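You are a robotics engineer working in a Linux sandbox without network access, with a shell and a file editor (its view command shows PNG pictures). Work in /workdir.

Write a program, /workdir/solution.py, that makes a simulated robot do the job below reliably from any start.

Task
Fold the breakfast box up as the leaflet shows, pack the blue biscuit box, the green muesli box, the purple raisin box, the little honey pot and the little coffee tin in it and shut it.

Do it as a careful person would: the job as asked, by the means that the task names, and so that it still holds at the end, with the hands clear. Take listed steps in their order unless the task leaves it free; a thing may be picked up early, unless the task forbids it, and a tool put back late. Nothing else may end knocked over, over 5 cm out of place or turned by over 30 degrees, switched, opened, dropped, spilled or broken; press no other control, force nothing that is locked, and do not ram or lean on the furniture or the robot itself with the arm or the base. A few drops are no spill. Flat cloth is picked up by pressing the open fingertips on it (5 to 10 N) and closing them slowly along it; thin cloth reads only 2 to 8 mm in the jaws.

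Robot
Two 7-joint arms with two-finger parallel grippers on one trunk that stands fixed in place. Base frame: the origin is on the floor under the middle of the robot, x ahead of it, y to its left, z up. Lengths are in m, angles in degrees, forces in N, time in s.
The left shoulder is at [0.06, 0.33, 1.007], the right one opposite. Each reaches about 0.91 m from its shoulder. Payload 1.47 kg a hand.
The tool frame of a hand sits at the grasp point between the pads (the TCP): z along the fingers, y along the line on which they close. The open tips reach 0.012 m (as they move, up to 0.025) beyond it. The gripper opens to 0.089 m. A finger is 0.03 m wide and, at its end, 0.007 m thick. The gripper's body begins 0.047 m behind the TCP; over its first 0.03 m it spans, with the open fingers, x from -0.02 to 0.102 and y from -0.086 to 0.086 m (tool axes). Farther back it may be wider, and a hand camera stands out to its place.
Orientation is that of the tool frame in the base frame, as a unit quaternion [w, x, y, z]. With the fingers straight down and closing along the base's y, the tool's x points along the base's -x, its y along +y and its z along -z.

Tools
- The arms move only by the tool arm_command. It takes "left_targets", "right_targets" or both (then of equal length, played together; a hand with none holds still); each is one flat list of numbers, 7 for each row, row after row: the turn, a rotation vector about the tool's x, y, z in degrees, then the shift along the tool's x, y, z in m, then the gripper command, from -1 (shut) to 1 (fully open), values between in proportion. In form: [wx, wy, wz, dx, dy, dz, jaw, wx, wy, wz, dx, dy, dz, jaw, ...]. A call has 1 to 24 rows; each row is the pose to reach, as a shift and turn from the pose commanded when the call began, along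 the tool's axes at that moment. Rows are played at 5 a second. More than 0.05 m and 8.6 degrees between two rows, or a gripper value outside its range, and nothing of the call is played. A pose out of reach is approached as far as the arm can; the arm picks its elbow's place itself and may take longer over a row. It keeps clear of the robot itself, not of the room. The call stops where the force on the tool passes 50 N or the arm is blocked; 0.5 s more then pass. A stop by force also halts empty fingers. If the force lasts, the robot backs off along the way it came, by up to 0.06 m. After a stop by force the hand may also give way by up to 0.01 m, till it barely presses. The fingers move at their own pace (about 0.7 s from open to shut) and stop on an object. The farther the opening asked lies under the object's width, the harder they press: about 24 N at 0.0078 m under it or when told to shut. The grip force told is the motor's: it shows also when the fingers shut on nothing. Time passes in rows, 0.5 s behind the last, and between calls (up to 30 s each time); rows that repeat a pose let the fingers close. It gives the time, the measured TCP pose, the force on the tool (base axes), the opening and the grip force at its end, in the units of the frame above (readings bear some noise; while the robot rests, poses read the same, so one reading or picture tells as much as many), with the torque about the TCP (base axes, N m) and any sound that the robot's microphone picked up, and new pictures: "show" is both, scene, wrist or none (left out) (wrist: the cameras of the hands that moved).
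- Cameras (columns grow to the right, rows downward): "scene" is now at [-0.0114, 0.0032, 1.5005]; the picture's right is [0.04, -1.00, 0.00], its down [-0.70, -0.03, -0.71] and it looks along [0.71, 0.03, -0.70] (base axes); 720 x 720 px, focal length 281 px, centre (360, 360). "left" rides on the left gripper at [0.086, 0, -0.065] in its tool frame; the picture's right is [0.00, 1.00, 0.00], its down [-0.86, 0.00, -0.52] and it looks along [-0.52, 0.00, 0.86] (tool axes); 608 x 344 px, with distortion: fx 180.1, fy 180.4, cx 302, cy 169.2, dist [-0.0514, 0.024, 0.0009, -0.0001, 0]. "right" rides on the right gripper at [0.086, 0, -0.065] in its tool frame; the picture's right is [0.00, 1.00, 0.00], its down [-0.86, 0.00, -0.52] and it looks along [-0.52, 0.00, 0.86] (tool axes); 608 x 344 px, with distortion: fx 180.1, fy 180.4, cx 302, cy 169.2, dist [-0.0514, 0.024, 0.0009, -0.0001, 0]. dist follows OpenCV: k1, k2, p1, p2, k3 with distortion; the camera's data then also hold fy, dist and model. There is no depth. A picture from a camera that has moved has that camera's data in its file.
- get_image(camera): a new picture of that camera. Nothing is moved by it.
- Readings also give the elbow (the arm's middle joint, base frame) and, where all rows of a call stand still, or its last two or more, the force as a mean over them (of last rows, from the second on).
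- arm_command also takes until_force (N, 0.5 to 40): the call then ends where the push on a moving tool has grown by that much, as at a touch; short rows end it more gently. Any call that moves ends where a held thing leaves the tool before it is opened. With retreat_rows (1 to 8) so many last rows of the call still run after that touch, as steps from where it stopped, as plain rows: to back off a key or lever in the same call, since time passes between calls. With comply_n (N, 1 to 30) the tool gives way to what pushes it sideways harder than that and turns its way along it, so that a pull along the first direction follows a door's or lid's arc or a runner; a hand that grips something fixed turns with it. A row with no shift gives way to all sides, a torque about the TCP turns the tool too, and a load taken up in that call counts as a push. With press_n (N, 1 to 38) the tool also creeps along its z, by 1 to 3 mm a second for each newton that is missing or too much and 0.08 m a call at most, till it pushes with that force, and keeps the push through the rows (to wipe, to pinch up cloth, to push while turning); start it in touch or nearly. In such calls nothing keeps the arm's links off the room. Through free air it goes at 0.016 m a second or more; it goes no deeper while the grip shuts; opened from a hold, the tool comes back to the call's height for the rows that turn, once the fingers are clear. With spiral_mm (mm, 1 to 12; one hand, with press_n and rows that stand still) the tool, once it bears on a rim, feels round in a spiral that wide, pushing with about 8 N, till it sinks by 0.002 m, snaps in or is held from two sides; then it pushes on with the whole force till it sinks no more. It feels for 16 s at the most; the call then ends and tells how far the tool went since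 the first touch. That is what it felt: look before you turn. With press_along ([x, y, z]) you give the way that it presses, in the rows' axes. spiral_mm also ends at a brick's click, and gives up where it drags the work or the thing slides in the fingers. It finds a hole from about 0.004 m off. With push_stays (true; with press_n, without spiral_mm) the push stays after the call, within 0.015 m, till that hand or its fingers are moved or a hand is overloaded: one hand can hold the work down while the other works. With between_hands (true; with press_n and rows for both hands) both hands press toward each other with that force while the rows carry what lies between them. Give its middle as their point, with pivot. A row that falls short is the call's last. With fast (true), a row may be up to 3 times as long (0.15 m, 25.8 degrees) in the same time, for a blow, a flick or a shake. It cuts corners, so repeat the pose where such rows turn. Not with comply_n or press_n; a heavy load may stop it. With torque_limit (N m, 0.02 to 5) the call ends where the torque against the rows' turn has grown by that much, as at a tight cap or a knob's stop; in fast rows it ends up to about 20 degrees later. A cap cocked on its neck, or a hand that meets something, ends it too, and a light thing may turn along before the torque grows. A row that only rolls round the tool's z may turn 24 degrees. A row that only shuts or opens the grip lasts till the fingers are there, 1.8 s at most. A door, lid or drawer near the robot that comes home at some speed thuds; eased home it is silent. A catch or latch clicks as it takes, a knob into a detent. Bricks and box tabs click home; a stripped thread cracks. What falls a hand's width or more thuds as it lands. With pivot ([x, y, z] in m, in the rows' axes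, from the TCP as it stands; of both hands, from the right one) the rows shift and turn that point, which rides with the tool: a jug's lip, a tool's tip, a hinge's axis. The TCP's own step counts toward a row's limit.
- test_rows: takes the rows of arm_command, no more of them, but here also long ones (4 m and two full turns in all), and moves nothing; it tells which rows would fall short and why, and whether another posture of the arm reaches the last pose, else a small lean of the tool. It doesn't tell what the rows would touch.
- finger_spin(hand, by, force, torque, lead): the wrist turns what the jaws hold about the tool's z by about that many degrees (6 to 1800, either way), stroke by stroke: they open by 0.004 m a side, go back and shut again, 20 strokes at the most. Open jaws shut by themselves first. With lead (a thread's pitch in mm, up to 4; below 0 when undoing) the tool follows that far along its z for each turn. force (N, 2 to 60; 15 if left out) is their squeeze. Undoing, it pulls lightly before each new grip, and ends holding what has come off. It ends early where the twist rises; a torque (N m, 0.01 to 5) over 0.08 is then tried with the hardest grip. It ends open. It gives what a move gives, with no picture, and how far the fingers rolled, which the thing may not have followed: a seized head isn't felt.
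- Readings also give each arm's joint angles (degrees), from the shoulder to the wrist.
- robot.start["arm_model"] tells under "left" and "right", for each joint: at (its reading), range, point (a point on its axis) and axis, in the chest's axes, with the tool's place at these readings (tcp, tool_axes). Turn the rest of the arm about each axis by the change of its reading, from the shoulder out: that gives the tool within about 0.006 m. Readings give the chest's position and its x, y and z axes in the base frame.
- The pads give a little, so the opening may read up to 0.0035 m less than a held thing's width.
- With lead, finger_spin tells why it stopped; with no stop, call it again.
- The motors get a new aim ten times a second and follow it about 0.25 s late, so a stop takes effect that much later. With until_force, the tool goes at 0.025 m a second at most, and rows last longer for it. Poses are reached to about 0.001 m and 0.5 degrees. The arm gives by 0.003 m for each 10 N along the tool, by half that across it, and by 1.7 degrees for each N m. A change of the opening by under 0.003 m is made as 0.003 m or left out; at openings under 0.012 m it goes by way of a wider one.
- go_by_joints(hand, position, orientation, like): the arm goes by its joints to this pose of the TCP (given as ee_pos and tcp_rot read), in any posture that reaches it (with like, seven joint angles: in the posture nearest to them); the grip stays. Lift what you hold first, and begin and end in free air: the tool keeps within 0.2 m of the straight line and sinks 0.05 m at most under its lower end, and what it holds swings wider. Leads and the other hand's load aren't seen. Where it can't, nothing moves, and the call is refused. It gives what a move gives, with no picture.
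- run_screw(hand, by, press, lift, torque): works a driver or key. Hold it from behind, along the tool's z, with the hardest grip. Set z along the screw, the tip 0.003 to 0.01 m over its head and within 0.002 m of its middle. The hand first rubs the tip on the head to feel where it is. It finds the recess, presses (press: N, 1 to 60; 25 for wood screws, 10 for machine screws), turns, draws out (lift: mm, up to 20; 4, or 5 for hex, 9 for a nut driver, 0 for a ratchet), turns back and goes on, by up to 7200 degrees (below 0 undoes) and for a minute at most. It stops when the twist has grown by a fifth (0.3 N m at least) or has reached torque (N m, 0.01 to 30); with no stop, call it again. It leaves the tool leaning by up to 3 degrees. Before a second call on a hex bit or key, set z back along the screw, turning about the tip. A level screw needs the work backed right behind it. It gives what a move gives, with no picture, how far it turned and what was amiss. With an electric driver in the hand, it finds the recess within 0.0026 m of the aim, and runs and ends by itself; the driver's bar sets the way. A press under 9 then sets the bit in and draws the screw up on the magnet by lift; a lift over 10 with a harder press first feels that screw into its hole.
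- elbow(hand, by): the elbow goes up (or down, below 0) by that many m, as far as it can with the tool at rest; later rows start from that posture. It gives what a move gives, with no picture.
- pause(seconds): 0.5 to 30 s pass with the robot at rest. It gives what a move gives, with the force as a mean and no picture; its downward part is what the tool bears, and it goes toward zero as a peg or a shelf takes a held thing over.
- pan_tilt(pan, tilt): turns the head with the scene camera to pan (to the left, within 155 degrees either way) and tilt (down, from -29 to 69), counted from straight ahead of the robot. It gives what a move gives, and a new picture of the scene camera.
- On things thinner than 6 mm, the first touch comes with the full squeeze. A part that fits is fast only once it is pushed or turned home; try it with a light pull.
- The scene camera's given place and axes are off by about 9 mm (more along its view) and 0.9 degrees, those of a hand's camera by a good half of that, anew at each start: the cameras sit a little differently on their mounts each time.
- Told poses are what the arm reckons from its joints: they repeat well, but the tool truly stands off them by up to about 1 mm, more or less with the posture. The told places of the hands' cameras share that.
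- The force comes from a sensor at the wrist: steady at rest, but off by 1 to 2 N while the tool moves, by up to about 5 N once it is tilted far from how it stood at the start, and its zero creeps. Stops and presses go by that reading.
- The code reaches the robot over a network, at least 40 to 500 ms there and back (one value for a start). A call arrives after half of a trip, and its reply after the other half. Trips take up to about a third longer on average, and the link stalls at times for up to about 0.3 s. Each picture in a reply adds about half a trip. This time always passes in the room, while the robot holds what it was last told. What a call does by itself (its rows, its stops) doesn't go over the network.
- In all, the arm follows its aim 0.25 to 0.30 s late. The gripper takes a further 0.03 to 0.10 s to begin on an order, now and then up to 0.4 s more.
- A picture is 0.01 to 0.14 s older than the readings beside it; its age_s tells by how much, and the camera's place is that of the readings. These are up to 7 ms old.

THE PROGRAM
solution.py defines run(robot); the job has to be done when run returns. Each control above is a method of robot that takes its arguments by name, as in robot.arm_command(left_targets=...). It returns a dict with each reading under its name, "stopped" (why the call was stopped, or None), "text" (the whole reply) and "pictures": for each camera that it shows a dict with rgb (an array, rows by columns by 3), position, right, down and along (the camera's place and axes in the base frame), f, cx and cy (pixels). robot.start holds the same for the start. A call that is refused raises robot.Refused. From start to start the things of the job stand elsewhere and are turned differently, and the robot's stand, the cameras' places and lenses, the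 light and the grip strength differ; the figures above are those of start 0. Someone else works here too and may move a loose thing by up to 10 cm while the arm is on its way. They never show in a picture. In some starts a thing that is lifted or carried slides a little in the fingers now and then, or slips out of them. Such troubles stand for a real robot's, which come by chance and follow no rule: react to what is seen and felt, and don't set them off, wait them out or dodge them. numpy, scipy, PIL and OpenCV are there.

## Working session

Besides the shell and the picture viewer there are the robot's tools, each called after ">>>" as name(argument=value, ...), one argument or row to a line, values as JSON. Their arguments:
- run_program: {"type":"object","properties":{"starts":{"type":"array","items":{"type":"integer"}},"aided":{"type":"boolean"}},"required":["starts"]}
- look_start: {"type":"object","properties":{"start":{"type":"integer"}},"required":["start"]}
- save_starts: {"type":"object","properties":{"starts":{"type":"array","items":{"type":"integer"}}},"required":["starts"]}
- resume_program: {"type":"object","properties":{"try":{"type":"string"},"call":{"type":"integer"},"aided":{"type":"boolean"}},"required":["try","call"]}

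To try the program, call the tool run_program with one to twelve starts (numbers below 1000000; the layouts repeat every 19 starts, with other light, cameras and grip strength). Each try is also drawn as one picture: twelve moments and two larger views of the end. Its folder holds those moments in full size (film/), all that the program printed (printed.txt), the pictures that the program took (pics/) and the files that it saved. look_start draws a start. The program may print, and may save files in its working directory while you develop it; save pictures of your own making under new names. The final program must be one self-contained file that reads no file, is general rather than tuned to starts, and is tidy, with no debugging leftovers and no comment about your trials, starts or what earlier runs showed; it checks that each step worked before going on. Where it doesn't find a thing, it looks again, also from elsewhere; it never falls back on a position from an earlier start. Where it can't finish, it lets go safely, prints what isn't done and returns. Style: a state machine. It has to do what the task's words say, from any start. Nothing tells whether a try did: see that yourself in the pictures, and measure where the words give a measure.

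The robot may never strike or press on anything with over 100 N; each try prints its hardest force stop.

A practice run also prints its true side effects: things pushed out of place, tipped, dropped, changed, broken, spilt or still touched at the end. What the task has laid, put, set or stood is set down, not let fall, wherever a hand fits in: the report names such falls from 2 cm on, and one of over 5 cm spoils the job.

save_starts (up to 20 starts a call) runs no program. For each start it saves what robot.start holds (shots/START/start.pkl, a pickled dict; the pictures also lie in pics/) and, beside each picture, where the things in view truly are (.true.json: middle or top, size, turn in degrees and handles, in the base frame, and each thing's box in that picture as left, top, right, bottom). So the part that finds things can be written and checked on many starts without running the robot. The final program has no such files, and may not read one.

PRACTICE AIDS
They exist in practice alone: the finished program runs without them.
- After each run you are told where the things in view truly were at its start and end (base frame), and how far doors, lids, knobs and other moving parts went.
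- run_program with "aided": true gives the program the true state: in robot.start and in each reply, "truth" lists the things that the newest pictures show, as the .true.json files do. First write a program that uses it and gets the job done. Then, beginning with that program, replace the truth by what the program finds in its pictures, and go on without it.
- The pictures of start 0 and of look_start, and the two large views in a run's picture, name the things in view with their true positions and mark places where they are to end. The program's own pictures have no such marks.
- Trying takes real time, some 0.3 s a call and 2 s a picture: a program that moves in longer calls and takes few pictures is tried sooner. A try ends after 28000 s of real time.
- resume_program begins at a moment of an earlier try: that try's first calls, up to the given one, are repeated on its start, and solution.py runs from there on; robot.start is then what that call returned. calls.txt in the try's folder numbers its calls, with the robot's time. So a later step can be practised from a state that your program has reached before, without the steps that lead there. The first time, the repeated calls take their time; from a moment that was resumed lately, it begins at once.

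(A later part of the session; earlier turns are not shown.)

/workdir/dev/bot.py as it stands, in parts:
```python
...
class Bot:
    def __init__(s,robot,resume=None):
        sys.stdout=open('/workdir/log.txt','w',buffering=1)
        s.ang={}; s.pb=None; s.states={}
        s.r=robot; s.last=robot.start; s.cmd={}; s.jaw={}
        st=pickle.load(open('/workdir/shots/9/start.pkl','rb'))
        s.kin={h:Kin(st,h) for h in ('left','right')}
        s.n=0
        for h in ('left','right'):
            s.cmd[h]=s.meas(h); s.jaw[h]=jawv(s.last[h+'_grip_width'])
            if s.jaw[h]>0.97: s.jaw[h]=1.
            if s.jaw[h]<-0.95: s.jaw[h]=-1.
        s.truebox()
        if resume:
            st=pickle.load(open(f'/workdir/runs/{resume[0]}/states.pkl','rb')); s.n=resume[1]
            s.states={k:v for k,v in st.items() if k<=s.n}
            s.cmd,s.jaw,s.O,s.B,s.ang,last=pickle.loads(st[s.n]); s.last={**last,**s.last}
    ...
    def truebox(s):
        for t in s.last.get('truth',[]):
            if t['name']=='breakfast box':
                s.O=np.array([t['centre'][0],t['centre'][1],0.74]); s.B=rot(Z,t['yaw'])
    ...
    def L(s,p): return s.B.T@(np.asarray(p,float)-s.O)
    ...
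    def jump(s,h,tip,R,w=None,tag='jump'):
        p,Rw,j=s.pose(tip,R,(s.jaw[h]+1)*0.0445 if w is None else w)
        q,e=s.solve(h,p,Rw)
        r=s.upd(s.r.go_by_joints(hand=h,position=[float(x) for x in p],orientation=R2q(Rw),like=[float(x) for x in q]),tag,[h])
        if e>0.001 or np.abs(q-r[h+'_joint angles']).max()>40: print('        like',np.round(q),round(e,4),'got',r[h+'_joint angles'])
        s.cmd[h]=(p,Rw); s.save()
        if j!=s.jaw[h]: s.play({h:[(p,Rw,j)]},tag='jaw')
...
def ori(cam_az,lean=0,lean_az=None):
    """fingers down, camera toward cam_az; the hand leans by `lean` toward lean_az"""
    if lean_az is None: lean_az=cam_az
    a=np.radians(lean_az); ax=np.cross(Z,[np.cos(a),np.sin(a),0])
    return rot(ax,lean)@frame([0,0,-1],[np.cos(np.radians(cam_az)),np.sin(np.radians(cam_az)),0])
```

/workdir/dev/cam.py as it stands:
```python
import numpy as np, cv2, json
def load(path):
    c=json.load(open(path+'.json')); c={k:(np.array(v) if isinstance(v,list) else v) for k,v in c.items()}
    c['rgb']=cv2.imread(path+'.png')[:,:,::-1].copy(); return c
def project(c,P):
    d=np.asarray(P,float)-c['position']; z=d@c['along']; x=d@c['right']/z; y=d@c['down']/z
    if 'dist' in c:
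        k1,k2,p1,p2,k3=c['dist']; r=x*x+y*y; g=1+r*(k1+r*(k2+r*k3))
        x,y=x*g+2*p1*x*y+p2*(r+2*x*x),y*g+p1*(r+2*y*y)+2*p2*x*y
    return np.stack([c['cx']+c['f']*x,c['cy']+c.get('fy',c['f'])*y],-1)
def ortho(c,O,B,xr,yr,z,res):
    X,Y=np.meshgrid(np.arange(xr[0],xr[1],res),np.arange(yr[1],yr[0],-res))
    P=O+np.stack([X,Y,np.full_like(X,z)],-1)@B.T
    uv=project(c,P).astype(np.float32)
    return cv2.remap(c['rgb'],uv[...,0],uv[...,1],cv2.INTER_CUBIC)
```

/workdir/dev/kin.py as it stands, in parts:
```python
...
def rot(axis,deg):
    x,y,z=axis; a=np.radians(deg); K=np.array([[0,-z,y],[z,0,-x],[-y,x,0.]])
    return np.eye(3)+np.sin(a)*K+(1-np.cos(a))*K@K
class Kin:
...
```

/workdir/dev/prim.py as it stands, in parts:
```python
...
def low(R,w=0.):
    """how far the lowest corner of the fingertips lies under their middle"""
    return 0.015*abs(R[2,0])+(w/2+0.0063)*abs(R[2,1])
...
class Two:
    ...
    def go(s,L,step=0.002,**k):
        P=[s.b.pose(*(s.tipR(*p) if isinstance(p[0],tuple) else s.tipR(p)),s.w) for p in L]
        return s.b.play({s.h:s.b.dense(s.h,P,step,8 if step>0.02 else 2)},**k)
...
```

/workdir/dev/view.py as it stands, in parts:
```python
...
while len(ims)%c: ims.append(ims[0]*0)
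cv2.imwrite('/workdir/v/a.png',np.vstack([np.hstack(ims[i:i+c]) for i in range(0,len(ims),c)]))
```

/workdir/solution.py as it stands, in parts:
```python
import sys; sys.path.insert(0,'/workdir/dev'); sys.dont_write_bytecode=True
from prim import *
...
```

```bash
cd /workdir; for r in 012 014 016 020 021 022 023 024 025 027 028; do echo "=== $r"; cat runs/${r}_start9/solution.py | tail -n +3; done
```

```text
=== 012
def run(robot):
    b=Bot(robot)
    b.jump('left',[-0.15,0,0.2],ori(180,12),0)
    b.jump('right',[0.2,0,0.2],ori(0),0.089)
    hold(b,'left',(-0.03,0),ori(180,12))
    side(b,'right',1)
    unhold(b,'left')
    b.go('left',[-0.18,0,0.09],ori(180),w=0.089)
    hold(b,'right',(0.03,0),ori(0,12))
    side(b,'left',-1)
    ear(b,'left',-1,-1)
    ear(b,'left',-1,1)
    unhold(b,'right')
    b.go('right',[0.15,0,0.09],ori(0))
    hold(b,'left',(-0.04,0),ori(180,12))
    ear(b,'right',1,1)
    ear(b,'right',1,-1)
    b.pic('scene');b.pic('left');b.pic('right')
=== 014
def run(robot):
    b=Bot(robot,('013_start9',70)); b.truebox()
    T=Two(b,'right',(0.0,-0.0666),-90,w=0.045)
    T.go([(-0.004,0.08)],0.004,tag='90')
    T.go([(0.05,0.075),(0.09,0.075)],0.01,tag='release')
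    X=0.04
    gop(b,'right',[(np.array([X,-0.17,0.13]),chain(X,55,0)[1])],0.06,0.04)
    gop(b,'right',[chain(X,52,0,0.06),chain(X,52,0)],0.06,tag='around')
    gop(b,'right',[chain(X,52,0)]*5,0.0,tag='pinch')
    A=[(52,0),(45,25),(35,50),(25,75),(15,100),(10,115)]
    for p,q in zip(A,A[1:]):
        gop(b,'right',[chain(X,*v) for v in np.linspace(p,q,5)[1:]],0.0,tag=f'bend{q}')
    b.pic('left')
    b.wait(3)
    gop(b,'right',[chain(X,*v) for v in np.linspace((10,115),(40,60),6)[1:]],0.0,tag=f'back')
    gop(b,'right',[chain(X,40,60)]*3+[chain(X,40,60,0.07)],0.05,tag=f'open')
    b.pic('left')
=== 016
def run(robot):
    b=Bot(robot,('012_start9',54)); b.truebox()
    unhold(b,'left')
    R=ori(90)
    b.jump('left',[-0.106,0.028,0.1],R,0.04)
    b.go('left',[[-0.106,0.028,0.012]],R,w=0.04)
    b.go('left',[[-0.1015,0.028,0.008]],R,w=0.02)
    b.go('left',[[-0.1015,0.028,0.006]]*5,R,w=0.0,tag='pinch')
    rad=b.B.T@unit((b.W([-0.1,0,0])-b.kin['left'].pt[0])*[1,1,0])
    b.go('left',np.array([-0.1015,0.028,0.0026])-10*(0.00033*rad+0.0007*Z),R,step=0.004,tag='hold')
    T=Two(b,'right',(0.0,-0.0666),-90,w=0.045,cam=-1)
    b.jump('right',[0.0,-0.17,0.1],ori(90),0.045)
    T.lift(0.1045,d=0.007,amax=80,parts=3)
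    for y,z in ((0.01,0.09),(0.0,0.09),(-0.01,0.088),(-0.02,0.082),(-0.03,0.074),(-0.038,0.064),(-0.04,0.056),(-0.04,0.048)):
        T.go([(y,z)],0.004,tag=f'roll')
    b.pic('left')
    b.wait(3)
    T.go([(-0.034,0.08),(0.0,0.11),(0.05,0.12)],0.006,tag='up')
    b.pic('left')
=== 020
def run(robot):
    b=Bot(robot,('019_start9',108)); b.truebox()
    R=ori(0); X=0.03
    for t in b.last['truth']: print(t)
    b.go('right',[X,-0.0605,0.07],R)
    for z in (0.056,0.053,0.050,0.047,0.044,0.041,0.038):
        r=b.go('right',[X,-0.0605,z],R,step=0.002,tag=f'{z}')
    print(r['text'])
    b.go('right',[X,-0.0605,0.1],R)
    b.jump('right',[0.06,-0.01,0.07],ori(90,25,60))
    b.pic('right')
=== 021
def run(robot):
    b=Bot(robot,('020_start9',119)); b.truebox()
    b.jump('right',[0.25,-0.05,0.15],ori(0))
    steer(b,'left',(0.52,-0.13),0)
    letgo(b,'left'); b.truebox()
    b.jump('left',[0,0.3,0.12],ori(90),0.089)
    R=ori(0,22,-90)
    b.jump('right',[0,0.15,0.12],R,0)
    hold(b,'right',(0,0.17),R,20)
    flap(b,'left',(0,0.2395),90,0.0415,178)
    b.pic('left')
    b.jump('left',[0.17,0.195,0.09],ori(0),0.03)
    flap(b,'left',(0.0965,0.195),0,0.0425,178,w=0.03)
    b.pic('scene')
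=== 022
def run(robot):
    b=Bot(robot,('021_start9',148)); b.truebox()
    b.go('left',[0.1,0.32,0.12],ori(0),w=0.03)
    unhold(b,'right',0.02); b.truebox()
    R=ori(0,25,-90)
    b.go('right',[0.02,0.17,0.02],R); hold(b,'right',(0.02,0.17),R,20)
    b.jump('left',[-0.17,0.195,0.09],ori(180),0.03)
    flap(b,'left',(-0.0965,0.195),180,0.0425,165,w=0.03)
    unhold(b,'right',0.12); b.truebox()
    # pinch the front wall, lift the lid
    R=ori(0,15,-90)
    R=ori(0)
    b.jump('right',[0,-0.063,0.1],R,0.03)
    b.go('right',[0,-0.063,0.008],R,w=0.03)
    b.go('right',[[0,-0.063,0.007]]*4,R,w=0.0,tag='pinch')
    b.go('right',np.array([0,-0.063,0.0026])-10*(0.00033*dirv(25)+0.0007*Z),R,step=0.004,tag='hold')
    b.jump('left',[0,0.29,0.09],ori(90),0.089)
    T=Two(b,'left',(0,0.0666),90)
    T.lift(0.1742,d=0.006,amax=60,parts=6)
    b.pic('scene')
=== 023
def run(robot):
    b=Bot(robot,('022_start9',170)); b.truebox()
    base=b.cmd['right']
    R=ori(0,55,90)
    b.jump('left',[0,0.29,0.09],R,0)
    tilt(b,'right',[0,-0.068,0],0,9,base)
    b.go('left',[[0,0.27,0.02],[0,0.222,0.02]],R)
    tilt(b,'right',[0,-0.068,0],9,0,base)
    H=(0.0666,0.0013)
    for a0,a1 in ((12,30),(30,50),(50,70),(70,90)):
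        b.go('left',[pol(H,np.interp(a,[60,90],[0.152,0.11]),a,0.007) for a in np.linspace(a0,a1,5)],R,step=0.015,tag=f'bw{a1}')
    b.wait(3)
    H=(0.0666,0.0513)
    def lid(a0,a1,s=0.07):
        gop(b,'left',[(pol(H,s,a,np.interp(a,[90,180],[0.007,0.0013])),ori(0,np.interp(a,[90,180],[55,0]),90)) for a in np.linspace(a0,a1,4)],0,0.01,tag=f'lid{a1}')
    lid(90,105); lid(105,120)
    b.go('right',[[0,-0.063,0.008]]*3+[[0,-0.063,0.062],[0,-0.10,0.062]],ori(0),w=0.02)
    b.go('right',[[0,-0.10,0.03],[0,-0.076,0.02]],ori(0,45,-90),w=0.0)
    for a in (135,145,152,158,164,170,176,180,184): lid(a-3,a)
    b.pic('scene')
    b.wait(8)
    b.go('left',[0,0.0,0.16],ori(0),step=0.01,tag='up')
    b.wait(5)
    b.pic('scene')
=== 024
def run(robot):
    b=Bot(robot,('022_start9',170)); b.truebox()
    base=b.cmd['right']
    for sx in (1,-1):
        R=ori(90-90*sx,12,90)
        def f(a,r=0.040,e=0.0185):
            a=np.radians(a); return [sx*(0.1015-r*np.sin(a)+e*np.cos(a)),(0.0631+r*np.cos(a)+e*np.sin(a)),0.02]
        p=np.array(f(70))
        b.jump('left',p+Z*0.08,R,0)
        b.go('left',[p]+[f(a) for a in np.linspace(70,160,10)],R,step=0.02,tag='ear')
        b.wait(5)
        b.go('left',[f(a) for a in np.linspace(160,75,6)]+[p+Z*0.08],R,tag='release')
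    R=ori(0,55,90)
    b.jump('left',[0,0.29,0.09],R,0)
    tilt(b,'right',[0,-0.068,0],0,9,base)
    b.go('left',[[0,0.27,0.02],[0,0.222,0.02]],R)
    tilt(b,'right',[0,-0.068,0],9,0,base)
    H=(0.0666,0.0013)
    for a0,a1 in ((12,30),(30,50),(50,70),(70,90)):
        b.go('left',[pol(H,np.interp(a,[60,90],[0.152,0.11]),a,0.007) for a in np.linspace(a0,a1,5)],R,step=0.015,tag=f'bw{a1}')
    b.wait(3)
    H=(0.0666,0.0513)
    def lid(a0,a1,s=0.07):
        gop(b,'left',[(pol(H,s,a,np.interp(a,[90,180],[0.007,0.0013])),ori(0,np.interp(a,[90,180],[55,0]),90)) for a in np.linspace(a0,a1,4)],0,0.01,tag=f'lid{a1}')
    lid(90,105); lid(105,120); return
    b.go('right',[[0,-0.063,0.008]]*3+[[0,-0.063,0.062],[0,-0.10,0.062]],ori(0),w=0.02)
    b.go('right',[[0,-0.10,0.03],[0,-0.076,0.02]],ori(0,45,-90),w=0.0)
    for a in (135,145,152,158,164,170,176,180,184): lid(a-3,a)
    b.pic('scene')
    b.wait(8)
    b.go('left',[0,0.0,0.16],ori(0),step=0.01,tag='up')
    b.wait(5)
    b.pic('scene')
=== 025
def run(robot):
    b=Bot(robot,('024_start9',188))
    R=ori(0,55,90)
    H=(0.0666,0.0013)
    def bw(a0,a1): b.go('left',[pol(H,np.interp(a,[60,90],[0.152,0.11]),a,0.007) for a in np.linspace(a0,a1,5)],R,step=0.015,tag=f'bw{a1}')
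    bw(90,38)
    b.go('right',[[0,-0.063,0.008]]*3+[[0,-0.063,0.075]],ori(0),w=0.02); b.truebox()
    Rh=ori(0,45,-90)
    b.go('right',[[0,-0.075,0.075],[0,-0.068,0.0525]],Rh,w=0.008)
    b.go('right',[[0,-0.065,0.049],[0,-0.065,0.040]],Rh,w=0.008,step=0.003,tag='hold')
    bw(38,70); bw(70,90)
    H=(0.0666,0.0513)
    def lid(a0,a1,s=0.07):
        gop(b,'left',[(pol(H,s,a,np.interp(a,[90,180],[0.007,0.0013])),ori(0,np.interp(a,[90,180],[55,10]),90)) for a in np.linspace(a0,a1,4)],0,0.01,tag=f'lid{a1}')
    A=(90,105,120,135,145,152,158,164,170,176,180,186,192)
    for a0,a1 in zip(A,A[1:]): lid(a0,a1)
    b.pic('scene')
    b.wait(8,'left','right')
    b.go('left',[0,0.0,0.16],ori(0),step=0.01,tag='up')
    b.wait(5)
    b.pic('scene')
=== 027
def run(robot):
    b=Bot(robot,('024_start9',179))
    sx=1
    R=ori(0,12,90)
    def f(a,r=0.040,e=0.0185):
        a=np.radians(a); return np.array([sx*(0.1015-r*np.sin(a)+e*np.cos(a)),(0.0631+r*np.cos(a)+e*np.sin(a)),0.02])
    def sweep(a0,a1,e,t):
        b.go('left',[f(a0,e=e)+Z*0.06]+[f(a,e=e) for a in np.linspace(a0,a1,8)],R,step=0.03,tag=f'to {a1}')
        if t: b.wait(t,'left')
        b.go('left',[f(a,e=e) for a in np.linspace(a1,a0,8)]+[f(a0,e=e)+Z*0.06],R,tag='release')
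        b.wait(2)
    b.jump('left',f(115,e=-0.0185)+Z*0.08,R,0)
    sweep(115,60,-0.0185,0)
    sweep(115,30,-0.0185,0)
    sweep(100,0,-0.0185,8)
    sweep(-10,60,0.0185,0)
    sweep(10,90,0.0185,0)
    sweep(20,90,0.0185,20)
    sweep(20,90,0.0185,0)
    sweep(20,120,0.0185,8)
=== 028
def run(robot):
    b=Bot(robot,('021_start9',124)); b.truebox()
    b.cmd['left']=b.meas('left')
    R=ori(180,22,-90)
    b.jump('right',[0,0.15,0.12],R,0)
    hold(b,'right',(-0.01,0.17),R,20)
    flap(b,'left',(0,0.2395),90,0.0415,90)
    b.jump('left',[0.17,0.195,0.09],ori(0),0.03)
    flap(b,'left',(0.0965,0.195),0,0.0425,153,w=0.03)
    b.go('left',[0.1,0.32,0.12],ori(0),w=0.03)
    unhold(b,'right',0.1); b.truebox()
    R=ori(0,25,-90)
    b.jump('right',[0.02,0.17,0.1],R); hold(b,'right',(0.02,0.17),R,20)
    b.jump('left',[-0.17,0.195,0.09],ori(180),0.03)
    flap(b,'left',(-0.0965,0.195),180,0.0425,153,w=0.03)
    unhold(b,'right',0.12); b.truebox()
    R=ori(0)
    b.jump('right',[0,-0.063,0.1],R,0.03)
    b.go('right',[0,-0.063,0.008],R,w=0.03)
    b.go('right',[[0,-0.063,0.007]]*4,R,w=0.0,tag='pinch')
    backears(b)
    base=b.cmd['right']
    R=ori(0,55,90)
    b.jump('left',[0,0.31,0.09],R,0)
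    tilt(b,'right',[0,-0.068,0],0,9,base)
    b.go('left',[[0,0.29,0.02],[0,0.222,0.02]],R)
    tilt(b,'right',[0,-0.068,0],9,0,base)
    H=(0.0666,0.0013)
    def bw(a0,a1): b.go('left',[pol(H,np.interp(a,[60,90],[0.152,0.11]),a,0.007) for a in np.linspace(a0,a1,8)],R,step=0.015,tag=f'bw{a1}')
    bw(12,50); bw(50,97); b.wait(5); bw(97,38)
    b.go('right',[[0,-0.063,0.008]]*3+[[0,-0.063,0.075]],ori(0),w=0.02); b.truebox()
```

```bash
cd /workdir; cat runs/010_start9/solution.py; for r in 013 017 018 019; do echo "=== $r"; cat runs/${r}_start9/solution.py | tail -n +3; done; python3 - <<'EOF'
import sys; sys.path.insert(0,'/workdir/dev')
from cam import *
ims=[]
for s in range(19):
    c=load(f'/workdir/shots/{s}/pics/000_scene')
    o=ortho(c,np.array([0,0,0.]),np.array([[0,1,0],[-1,0,0],[0,0,1.]]),(-0.85,0.85),(0.25,1.3),0.74,0.0045)
    o=o[:,:,::-1].copy(); cv2.putText(o,str(s),(5,20),0,0.7,(0,255,255),2); ims.append(o)
ims.append(ims[0]*0)
cv2.imwrite('/workdir/v/a.png',np.vstack([np.hstack(ims[i:i+4]) for i in range(0,20,4)]))
EOF
```

```text
import sys; sys.path.insert(0,'/workdir/dev'); sys.dont_write_bytecode=True
from bot import *
def run(robot):
    b=Bot(robot)
    b.jump('right',[0.3,0,0.25],ori(0),0.089)
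    R=ori(180,0)
    b.jump('left',[-0.1,0,0.2],R,0.089)
    for p in ([-0.03,-0.1,0.1],[-0.03,0.02,0.1],[-0.06,0.15,0.1]):
        b.go('left',p,ori(180,20),w=0.089,show='wrist')
    b.go('left',[0,0,0.02],R,w=0.089)
    b.go('left',[0,0,-0.004],R,w=0.089,step=0.005,tag='press')
    b.go('left',[-0.06,0,-0.004],R,w=0.089,step=0.01,tag='drag')
    b.go('left',[-0.06,0,-0.004],ori(200),w=0.089,step=0.01,tag='turn')
    b.go('left',[-0.06,0,-0.010],ori(200),w=0.089,step=0.01,tag='press')
    b.go('left',[-0.06,0,-0.010],ori(180),w=0.089,step=0.01,tag='turn')
    b.go('left',[-0.09,0.01,-0.010],ori(180),w=0.089,step=0.01,tag='drag')
    b.go('left',[-0.09,0.01,0.1],ori(180),w=0.089,step=0.01,tag='up')
=== 013
def run(robot):
    b=Bot(robot,('012_start9',54))
    unhold(b,'left',0.02)
    t=b.tip('left'); R=ori(170,15)
    b.go('left',[-0.05,0.028,0.02],R)
    b.go('left',[-0.05,0.028,0.0026+low(R)+0.003],R)
    rad=b.B.T@unit((b.W([0,0,0])-b.kin['left'].pt[0])*[1,1,0])
    b.go('left',np.array([-0.05,0.028,0.0026+low(R)])-20*(0.00038*rad+0.0007*Z),R,step=0.004,tag='hold')
    T=Two(b,'right',(0.0,-0.0666),-90,w=0.045)
    b.go('right',[0.05,-0.2,0.1],ori(-90),w=0.045)
    T.lift(0.1045,d=0.007,amax=80,parts=6)
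    for y,z in ((0.01,0.085),(0.0,0.080),(-0.01,0.075),(-0.02,0.068),(-0.03,0.062),(-0.038,0.056),(-0.038,0.048),(-0.034,0.04)):
        T.go([(y,z)],0.004,tag=f'roll',show='wrist' if z in (0.056,0.04) else 'none')
        if z in (0.056,0.04): b.pic('left')
    T.go([(-0.034,0.12)],0.006,tag='up')
    b.pic('left')
=== 017
def run(robot):
    b=Bot(robot,('016_start9',81)); b.truebox()
    R=ori(0); X=0.02
    def P(yi,z,w): return b.pose([X,yi-w/2,z],R,w)
    def go(L,step=0.006,**k): return b.play({'right':b.dense('right',[P(*p) for p in L],step)},**k)
    b.jump('right',[X,-0.15,0.12],R,0.04)
    go([(-0.125,0.08,0.04)],0.03)
    go([(-0.045,0.08,0.04)],0.01,tag='push')
    go([(-0.033,0.065,0.04),(-0.030,0.054,0.04)],tag='down')
    for yi,z in ((-0.030,0.046),(-0.031,0.038),(-0.034,0.030),(-0.039,0.024),(-0.045,0.02),(-0.051,0.018),(-0.056,0.018),(-0.062,0.018)):
        go([(yi,z,yi+0.069)]*2,0.004,tag=f'{yi} {z}')
    b.pic('left')
    go([(-0.05,0.018,0.03)]*3+[(-0.05,0.1,0.03)],0.03,tag='open',show='wrist')
    b.pic('left')
=== 018
def run(robot):
    b=Bot(robot,('017_start9',91)); b.truebox()
    R=ori(0); X=0.02
    def P(yi,z,w): return b.pose([X,yi-w/2,z],R,w)
    def go(L,step=0.006,**k): return b.play({'right':b.dense('right',[P(*p) for p in L],step)},**k)
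    for yi,z in ((-0.042,0.014),(-0.042,0.007)):
        go([(yi,z,yi+0.068)]*2,0.004,tag=f'{yi} {z}')
    for yi,w in ((-0.045,0.02),(-0.050,0.012),(-0.055,0.006),(-0.06,0.0),(-0.063,0.0)):
        go([(yi,0.007,w)]*4,0.004,tag=f'{yi} {w}')
    b.pic('left')
    go([(-0.05,0.01,0.03)]*3+[(-0.05,0.1,0.03)],0.03,tag='open',show='wrist')
    b.pic('left')
=== 019
def run(robot):
    b=Bot(robot,('018_start9',98)); b.truebox()
    R=ori(0); X=0.02
    def P(yi,z,w): return b.pose([X,yi-w/2,z],R,w)
    def go(L,step=0.006,**k): return b.play({'right':b.dense('right',[P(*p) for p in L],step)},**k)
    for i in range(3): b.wait(2,'right')
    for z in (0.01,0.012,0.014,0.014):
        go([(-0.063,z,0)]*6,0.004,tag=f'{z}')
    b.pic('left')
    go([(-0.05,0.014,0.03)]*3+[(-0.05,0.1,0.03)],0.03,tag='open',show='wrist')
    b.pic('left')
```

View /workdir/v/a.png

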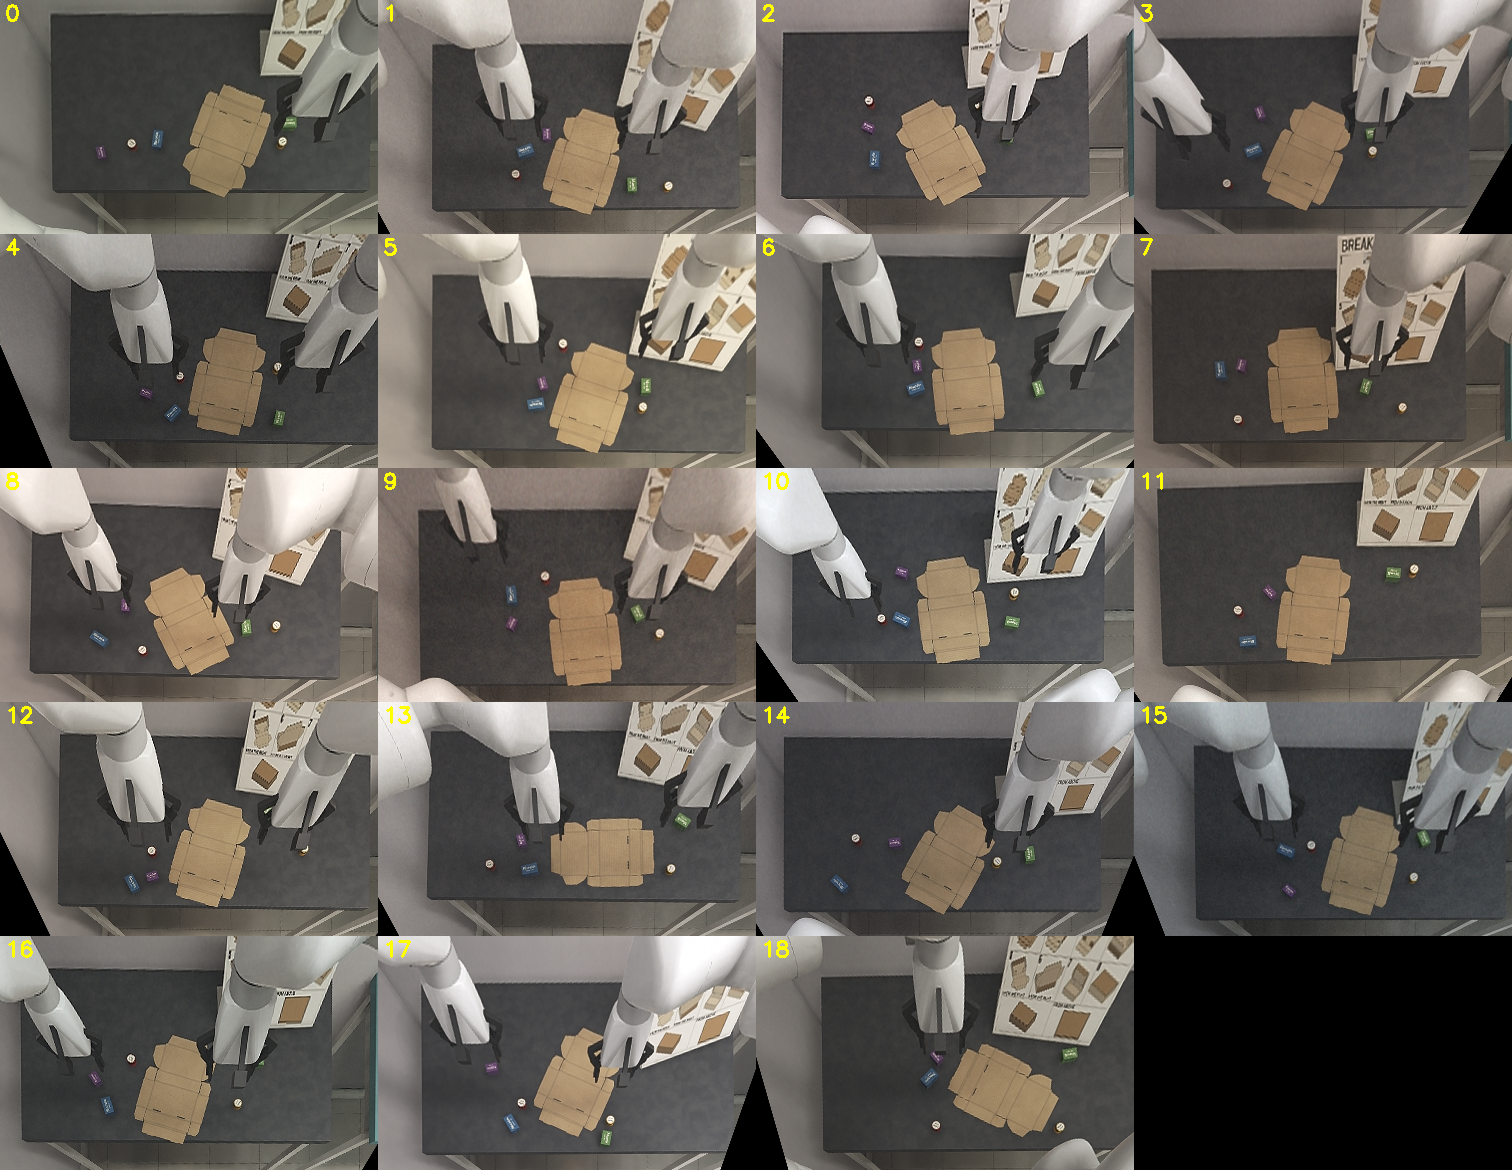

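```bash
cd /workdir; cat > solution.py <<'EOF'
import sys; sys.path.insert(0,'/workdir/dev'); sys.dont_write_bytecode=True
from prim import *
def run(robot):
    b=Bot(robot)
    b.jump('right',[0.3,0,0.25],ori(0),0.089)
    def trial(R,w,dz,d,name):
        b.truebox()
        z=0.0026+low(R,w)
        b.go('left',[[0,0,0.05],[0,0,z+0.003]],R,w=w)
        b.go('left',[0,0,z-dz],R,w=w,step=0.004,tag=name+' press')
        b.go('left',[d[0],d[1],z-dz],R,w=w,step=0.005,tag='drag')
        b.go('left',[d[0],d[1],0.05],R,w=w,step=0.01,tag='up')
    b.jump('left',[-0.1,0,0.2],ori(180),0.089)
    trial(ori(180),0.089,0.002,(0,0.03),'open light')
    trial(ori(180),0.089,0.008,(0,0.03),'open firm')
    trial(ori(180),0.0,0.004,(0,0.03),'shut')
    trial(ori(180,20,180),0.089,0.004,(0,0.03),'lean x')
    trial(ori(180,25,-90),0.089,0.004,(0,0.03),'lean y')
    trial(ori(180,25,-90),0.089,0.004,(0,-0.03),'lean y back')
EOF
```

```text
(no output)
```

>>> run_program(
  starts=[9],
  aided=true,
)

```text
start 9: the program ran to its end; ended at 54 s after 26 calls; force stops 0; side effects: none; picture: runs/031_start9/film.png
truly, at the start (base frame, m): breakfast box middle [0.5, -0.082, 0.741], turned -84.0 degrees; blue biscuit box middle [0.702, 0.236, 0.75], turned 6.0 degrees; breakfast box inside top [0.501, -0.081, 0.743], turned -84.0 degrees; green muesli box middle [0.622, -0.304, 0.75], turned -153.0 degrees; purple raisin box middle [0.582, 0.238, 0.749], turned 155.0 degrees; little honey pot middle [0.535, -0.399, 0.75], turned 70.0 degrees; little coffee tin middle [0.778, 0.092, 0.75], turned -45.0 degrees; breakfast box right front ear middle [0.42, -0.217, 0.741], turned to -0.0 degrees (shut 90.0, open 0.0); breakfast box right side middle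 [0.512, -0.208, 0.741], turned to 0.0 degrees (shut 90.0, open 0.0); breakfast box front wall middle [0.408, -0.091, 0.741], turned to -0.0 degrees (shut 90.0, open 0.0); breakfast box wall top middle [0.38, -0.094, 0.741], turned to -0.0 degrees (shut 90.0, open 0.0); breakfast box left back ear middle [0.578, 0.053, 0.741], turned to 0.0 degrees (shut 90.0, open 0.0); breakfast box inner wall middle [0.352, -0.096, 0.741], turned to -0.0 degrees (shut 90.0, open 0.0); breakfast box left lid wing middle [0.669, 0.051, 0.741], turned to 0.0 degrees (shut 90.0, open 0.0); breakfast box left side middle [0.487, 0.044, 0.741], turned to 0.0 degrees (shut 90.0, open 0.0); breakfast box right back ear middle [0.603, -0.198, 0.741], turned to 0.0 degrees (shut 90.0, open 0.0)
truly, at the end (base frame, m): breakfast box middle [0.586, -0.079, 0.742], turned -85.0 degrees; blue biscuit box middle [0.702, 0.236, 0.75], turned 6.0 degrees; breakfast box inside top [0.588, -0.079, 0.743], turned -85.0 degrees; green muesli box middle [0.622, -0.304, 0.75], turned -153.0 degrees; purple raisin box middle [0.582, 0.238, 0.749], turned 155.0 degrees; little honey pot middle [0.535, -0.399, 0.75], turned 70.0 degrees; little coffee tin middle [0.782, 0.097, 0.75], turned -39.0 degrees; breakfast box front wall middle [0.495, -0.087, 0.742], turned to 0.0 degrees (shut 90.0, open 0.0); breakfast box wall top middle [0.466, -0.089, 0.742], turned to -0.0 degrees (shut 90.0, open 0.0); breakfast box back wall middle [0.677, -0.071, 0.742], turned to -0.0 degrees (shut 90.0, open 0.0); breakfast box inner wall middle [0.438, -0.091, 0.742], turned to -0.0 degrees (shut 90.0, open 0.0); breakfast box right side middle [0.597, -0.205, 0.742], turned to 0.2 degrees (shut 90.0, open 0.0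); breakfast box left side middle [0.575, 0.047, 0.742], turned to 0.2 degrees (shut 90.0, open 0.0); breakfast box right front ear middle [0.505, -0.213, 0.742], turned to 0.0 degrees (shut 90.0, open 0.0); breakfast box left front ear middle [0.483, 0.039, 0.742], turned to 0.0 degrees (shut 90.0, open 0.0); breakfast box right back ear middle [0.688, -0.197, 0.742], turned to 0.1 degrees (shut 90.0, open 0.0)
truly, parts that move: breakfast box right front ear turns from 90 (shut) to 0 (open) degrees: -0 at the start, -0 to -0 on the way, 0 at the end; breakfast box right side turns from 90 (shut) to 0 (open) degrees: 0 at the start, 0 to 0.2 on the way, 0.2 at the end; breakfast box front wall turns from 90 (shut) to 0 (open) degrees: -0 at the start, -0 to -0 on the way, 0 at the end; breakfast box wall top turns from 90 (shut) to 0 (open) degrees: -0 at the start, -0 to -0 on the way, -0 at the end; breakfast box left back ear turns from 90 (shut) to 0 (open) degrees: 0 at the start, 0 to 0.2 on the way, 0.2 at the end; breakfast box inner wall turns from 90 (shut) to 0 (open) degrees: -0 at the start, -0 to -0 on the way, -0 at the end; breakfast box left lid wing turns from 90 (shut) to 0 (open) degrees: 0 at the start, 0 to 0 on the way, 0 at the end; breakfast box left side turns from 90 (shut) to 0 (open) degrees: 0 at the start, 0 to 0.2 on the way, 0.2 at the end
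```

```bash
cd /workdir; cat log.txt
```

```text
  1 jump r(300.0,-0.0,249.8) F(0.0,0.0,0.0) w88.7g0 box(0,0,1),-84,0
  2 jump l(-99.8,0.1,199.9) F(-0.2,0.1,0.1) w88.7g0
  3  l(0.2,0.3,6.0) F(-0.1,-0.4,0.5) w88.7g0
  4 open light press l(-0.1,0.6,2.7) F(-0.5,-0.0,3.6) w88.7g0
  5 drag l(0.7,29.7,2.7) F(-0.0,-2.3,4.9) w89.3g0 box(0,14,1),-84,0
  6 up l(-0.5,29.9,50.1) F(-0.2,-0.1,-0.1) w88.7g0 box(1,15,1),-84,0
  7  l(-0.2,-0.2,5.9) F(-0.1,0.2,0.2) w88.7g0 box(0,0,1),-84,0
  8 open firm press l(0.7,1.0,2.7) F(-3.9,-2.6,12.3) w89.3g0 box(1,-0,1),-84,0
  9 drag l(3.9,28.5,2.5) F(-0.7,-4.9,11.6) w89.6g1 box(4,18,1),-84,0
 10 up l(-0.2,29.8,49.9) F(-0.1,-0.1,-0.1) w88.7g0 box(2,18,1),-84,0
 11  l(0.6,0.4,6.1) F(0.1,-0.0,0.3) w0.0g23 box(0,0,1),-84,0
 12 shut press l(1.1,0.5,2.5) F(-1.7,-1.5,6.1) w0.0g22 box(0,1,1),-84,0
 13 drag l(1.7,29.9,2.6) F(0.5,-3.3,7.9) w0.0g22 box(2,21,1),-84,0
 14 up l(-0.3,29.6,49.7) F(0.1,-0.0,-0.1) w0.0g23 box(1,21,2),-84,0
 15  l(0.1,-0.3,10.3) F(-0.6,0.3,-0.5) w88.7g0 box(0,0,2),-84,0
 16 lean x press l(0.3,0.7,7.9) F(-2.1,-1.9,5.5) w89.3g0 box(0,1,1),-84,0
 17 drag l(0.9,29.7,7.7) F(0.1,-2.8,6.7) w89.3g2 box(1,20,1),-85,0
 18 up l(0.3,29.3,49.5) F(-0.4,-0.3,-0.3) w88.7g0
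 19  l(0.1,-0.4,26.5) F(0.7,0.1,0.3) w88.7g0 box(0,0,1),-85,0
 20 lean y press l(1.0,-0.7,22.0) F(0.4,-1.4,3.6) w89.6g1 box(0,1,1),-85,0
 21 drag l(-0.2,29.4,21.2) F(0.8,-1.7,3.4) w89.6g1 box(1,22,1),-85,0
 22 up l(-0.6,30.0,49.3) F(0.7,0.0,0.3) w88.7g0
 23  l(0.2,-0.6,26.4) F(0.7,0.0,0.3) w88.7g0 box(0,0,1),-85,0
 24 lean y back press l(0.8,-0.6,22.3) F(0.2,-0.5,3.0) w89.3g2 box(0,1,1),-85,0
 25 drag l(-0.0,-30.3,20.4) F(1.0,0.7,1.1) w88.7g0 box(0,-10,1),-85,0
 26 up l(0.1,-30.5,49.6) F(0.7,-0.1,0.2) w88.7g0 box(0,-10,2),-85,0
```

```bash
cd /workdir; sed -i "s#sys.stdout=open('/workdir/log.txt','w',buffering=1)#sys.stdout=open('/workdir/log.txt','a',buffering=1)#" dev/bot.py; rm -f log.txt; cat > solution.py <<'EOF'
import sys; sys.path.insert(0,'/workdir/dev'); sys.dont_write_bytecode=True
from prim import *
import io
def run(robot):
    b=Bot(robot); out=sys.stdout; sys.stdout=io.StringIO()
    b.kin={h:Kin(robot.start,h) for h in ('left','right')}
    b.truebox(); res=[]
    Y=lambda: np.degrees(np.arctan2(b.B[1,0],b.B[0,0]))
    b.jump('right',b.L([0.4,-0.4,1.0]),b.B.T@ori(0),0.089)
    def trial(R,w,dz,d,turn,step,name):
        b.truebox(); O=b.O.copy(); y=Y()
        z=0.0026+low(R,w)
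        b.go('left',[[0,0,0.05],[0,0,z+0.003]],R,w=w)
        b.go('left',[0,0,z-dz],R,w=w,step=0.004,tag=name+' press')
        r=b.go('left',[d[0],d[1],z-dz],rot(Z,turn)@R,w=w,step=step,tag='drag')
        F=r['left_contact_force']
        b.go('left',[d[0],d[1],0.05],rot(Z,turn)@R,w=w,step=0.01,tag='up')
        b.truebox(); res.append(f'{name}: {np.linalg.norm(b.O-O)*1000:.0f}mm {Y()-y:.0f}deg mu{np.hypot(F[0],F[1])/F[2]:.2f} N{F[2]:.0f}')
    b.jump('left',[-0.1,0,0.2],ori(90),0.089)
    trial(ori(90),0.089,0.008,(0,0.03),0,0.002,'slow')
    trial(ori(90),0.089,0.008,(0,-0.03),0,0.015,'fast')
    trial(ori(90),0.089,0.018,(0,0.03),0,0.005,'hard')
    trial(ori(90),0.089,0.008,(0,0),24,0.005,'turn')
    out.write(' | '.join(res)+'\n')
EOF
```

```text
(no output)
```

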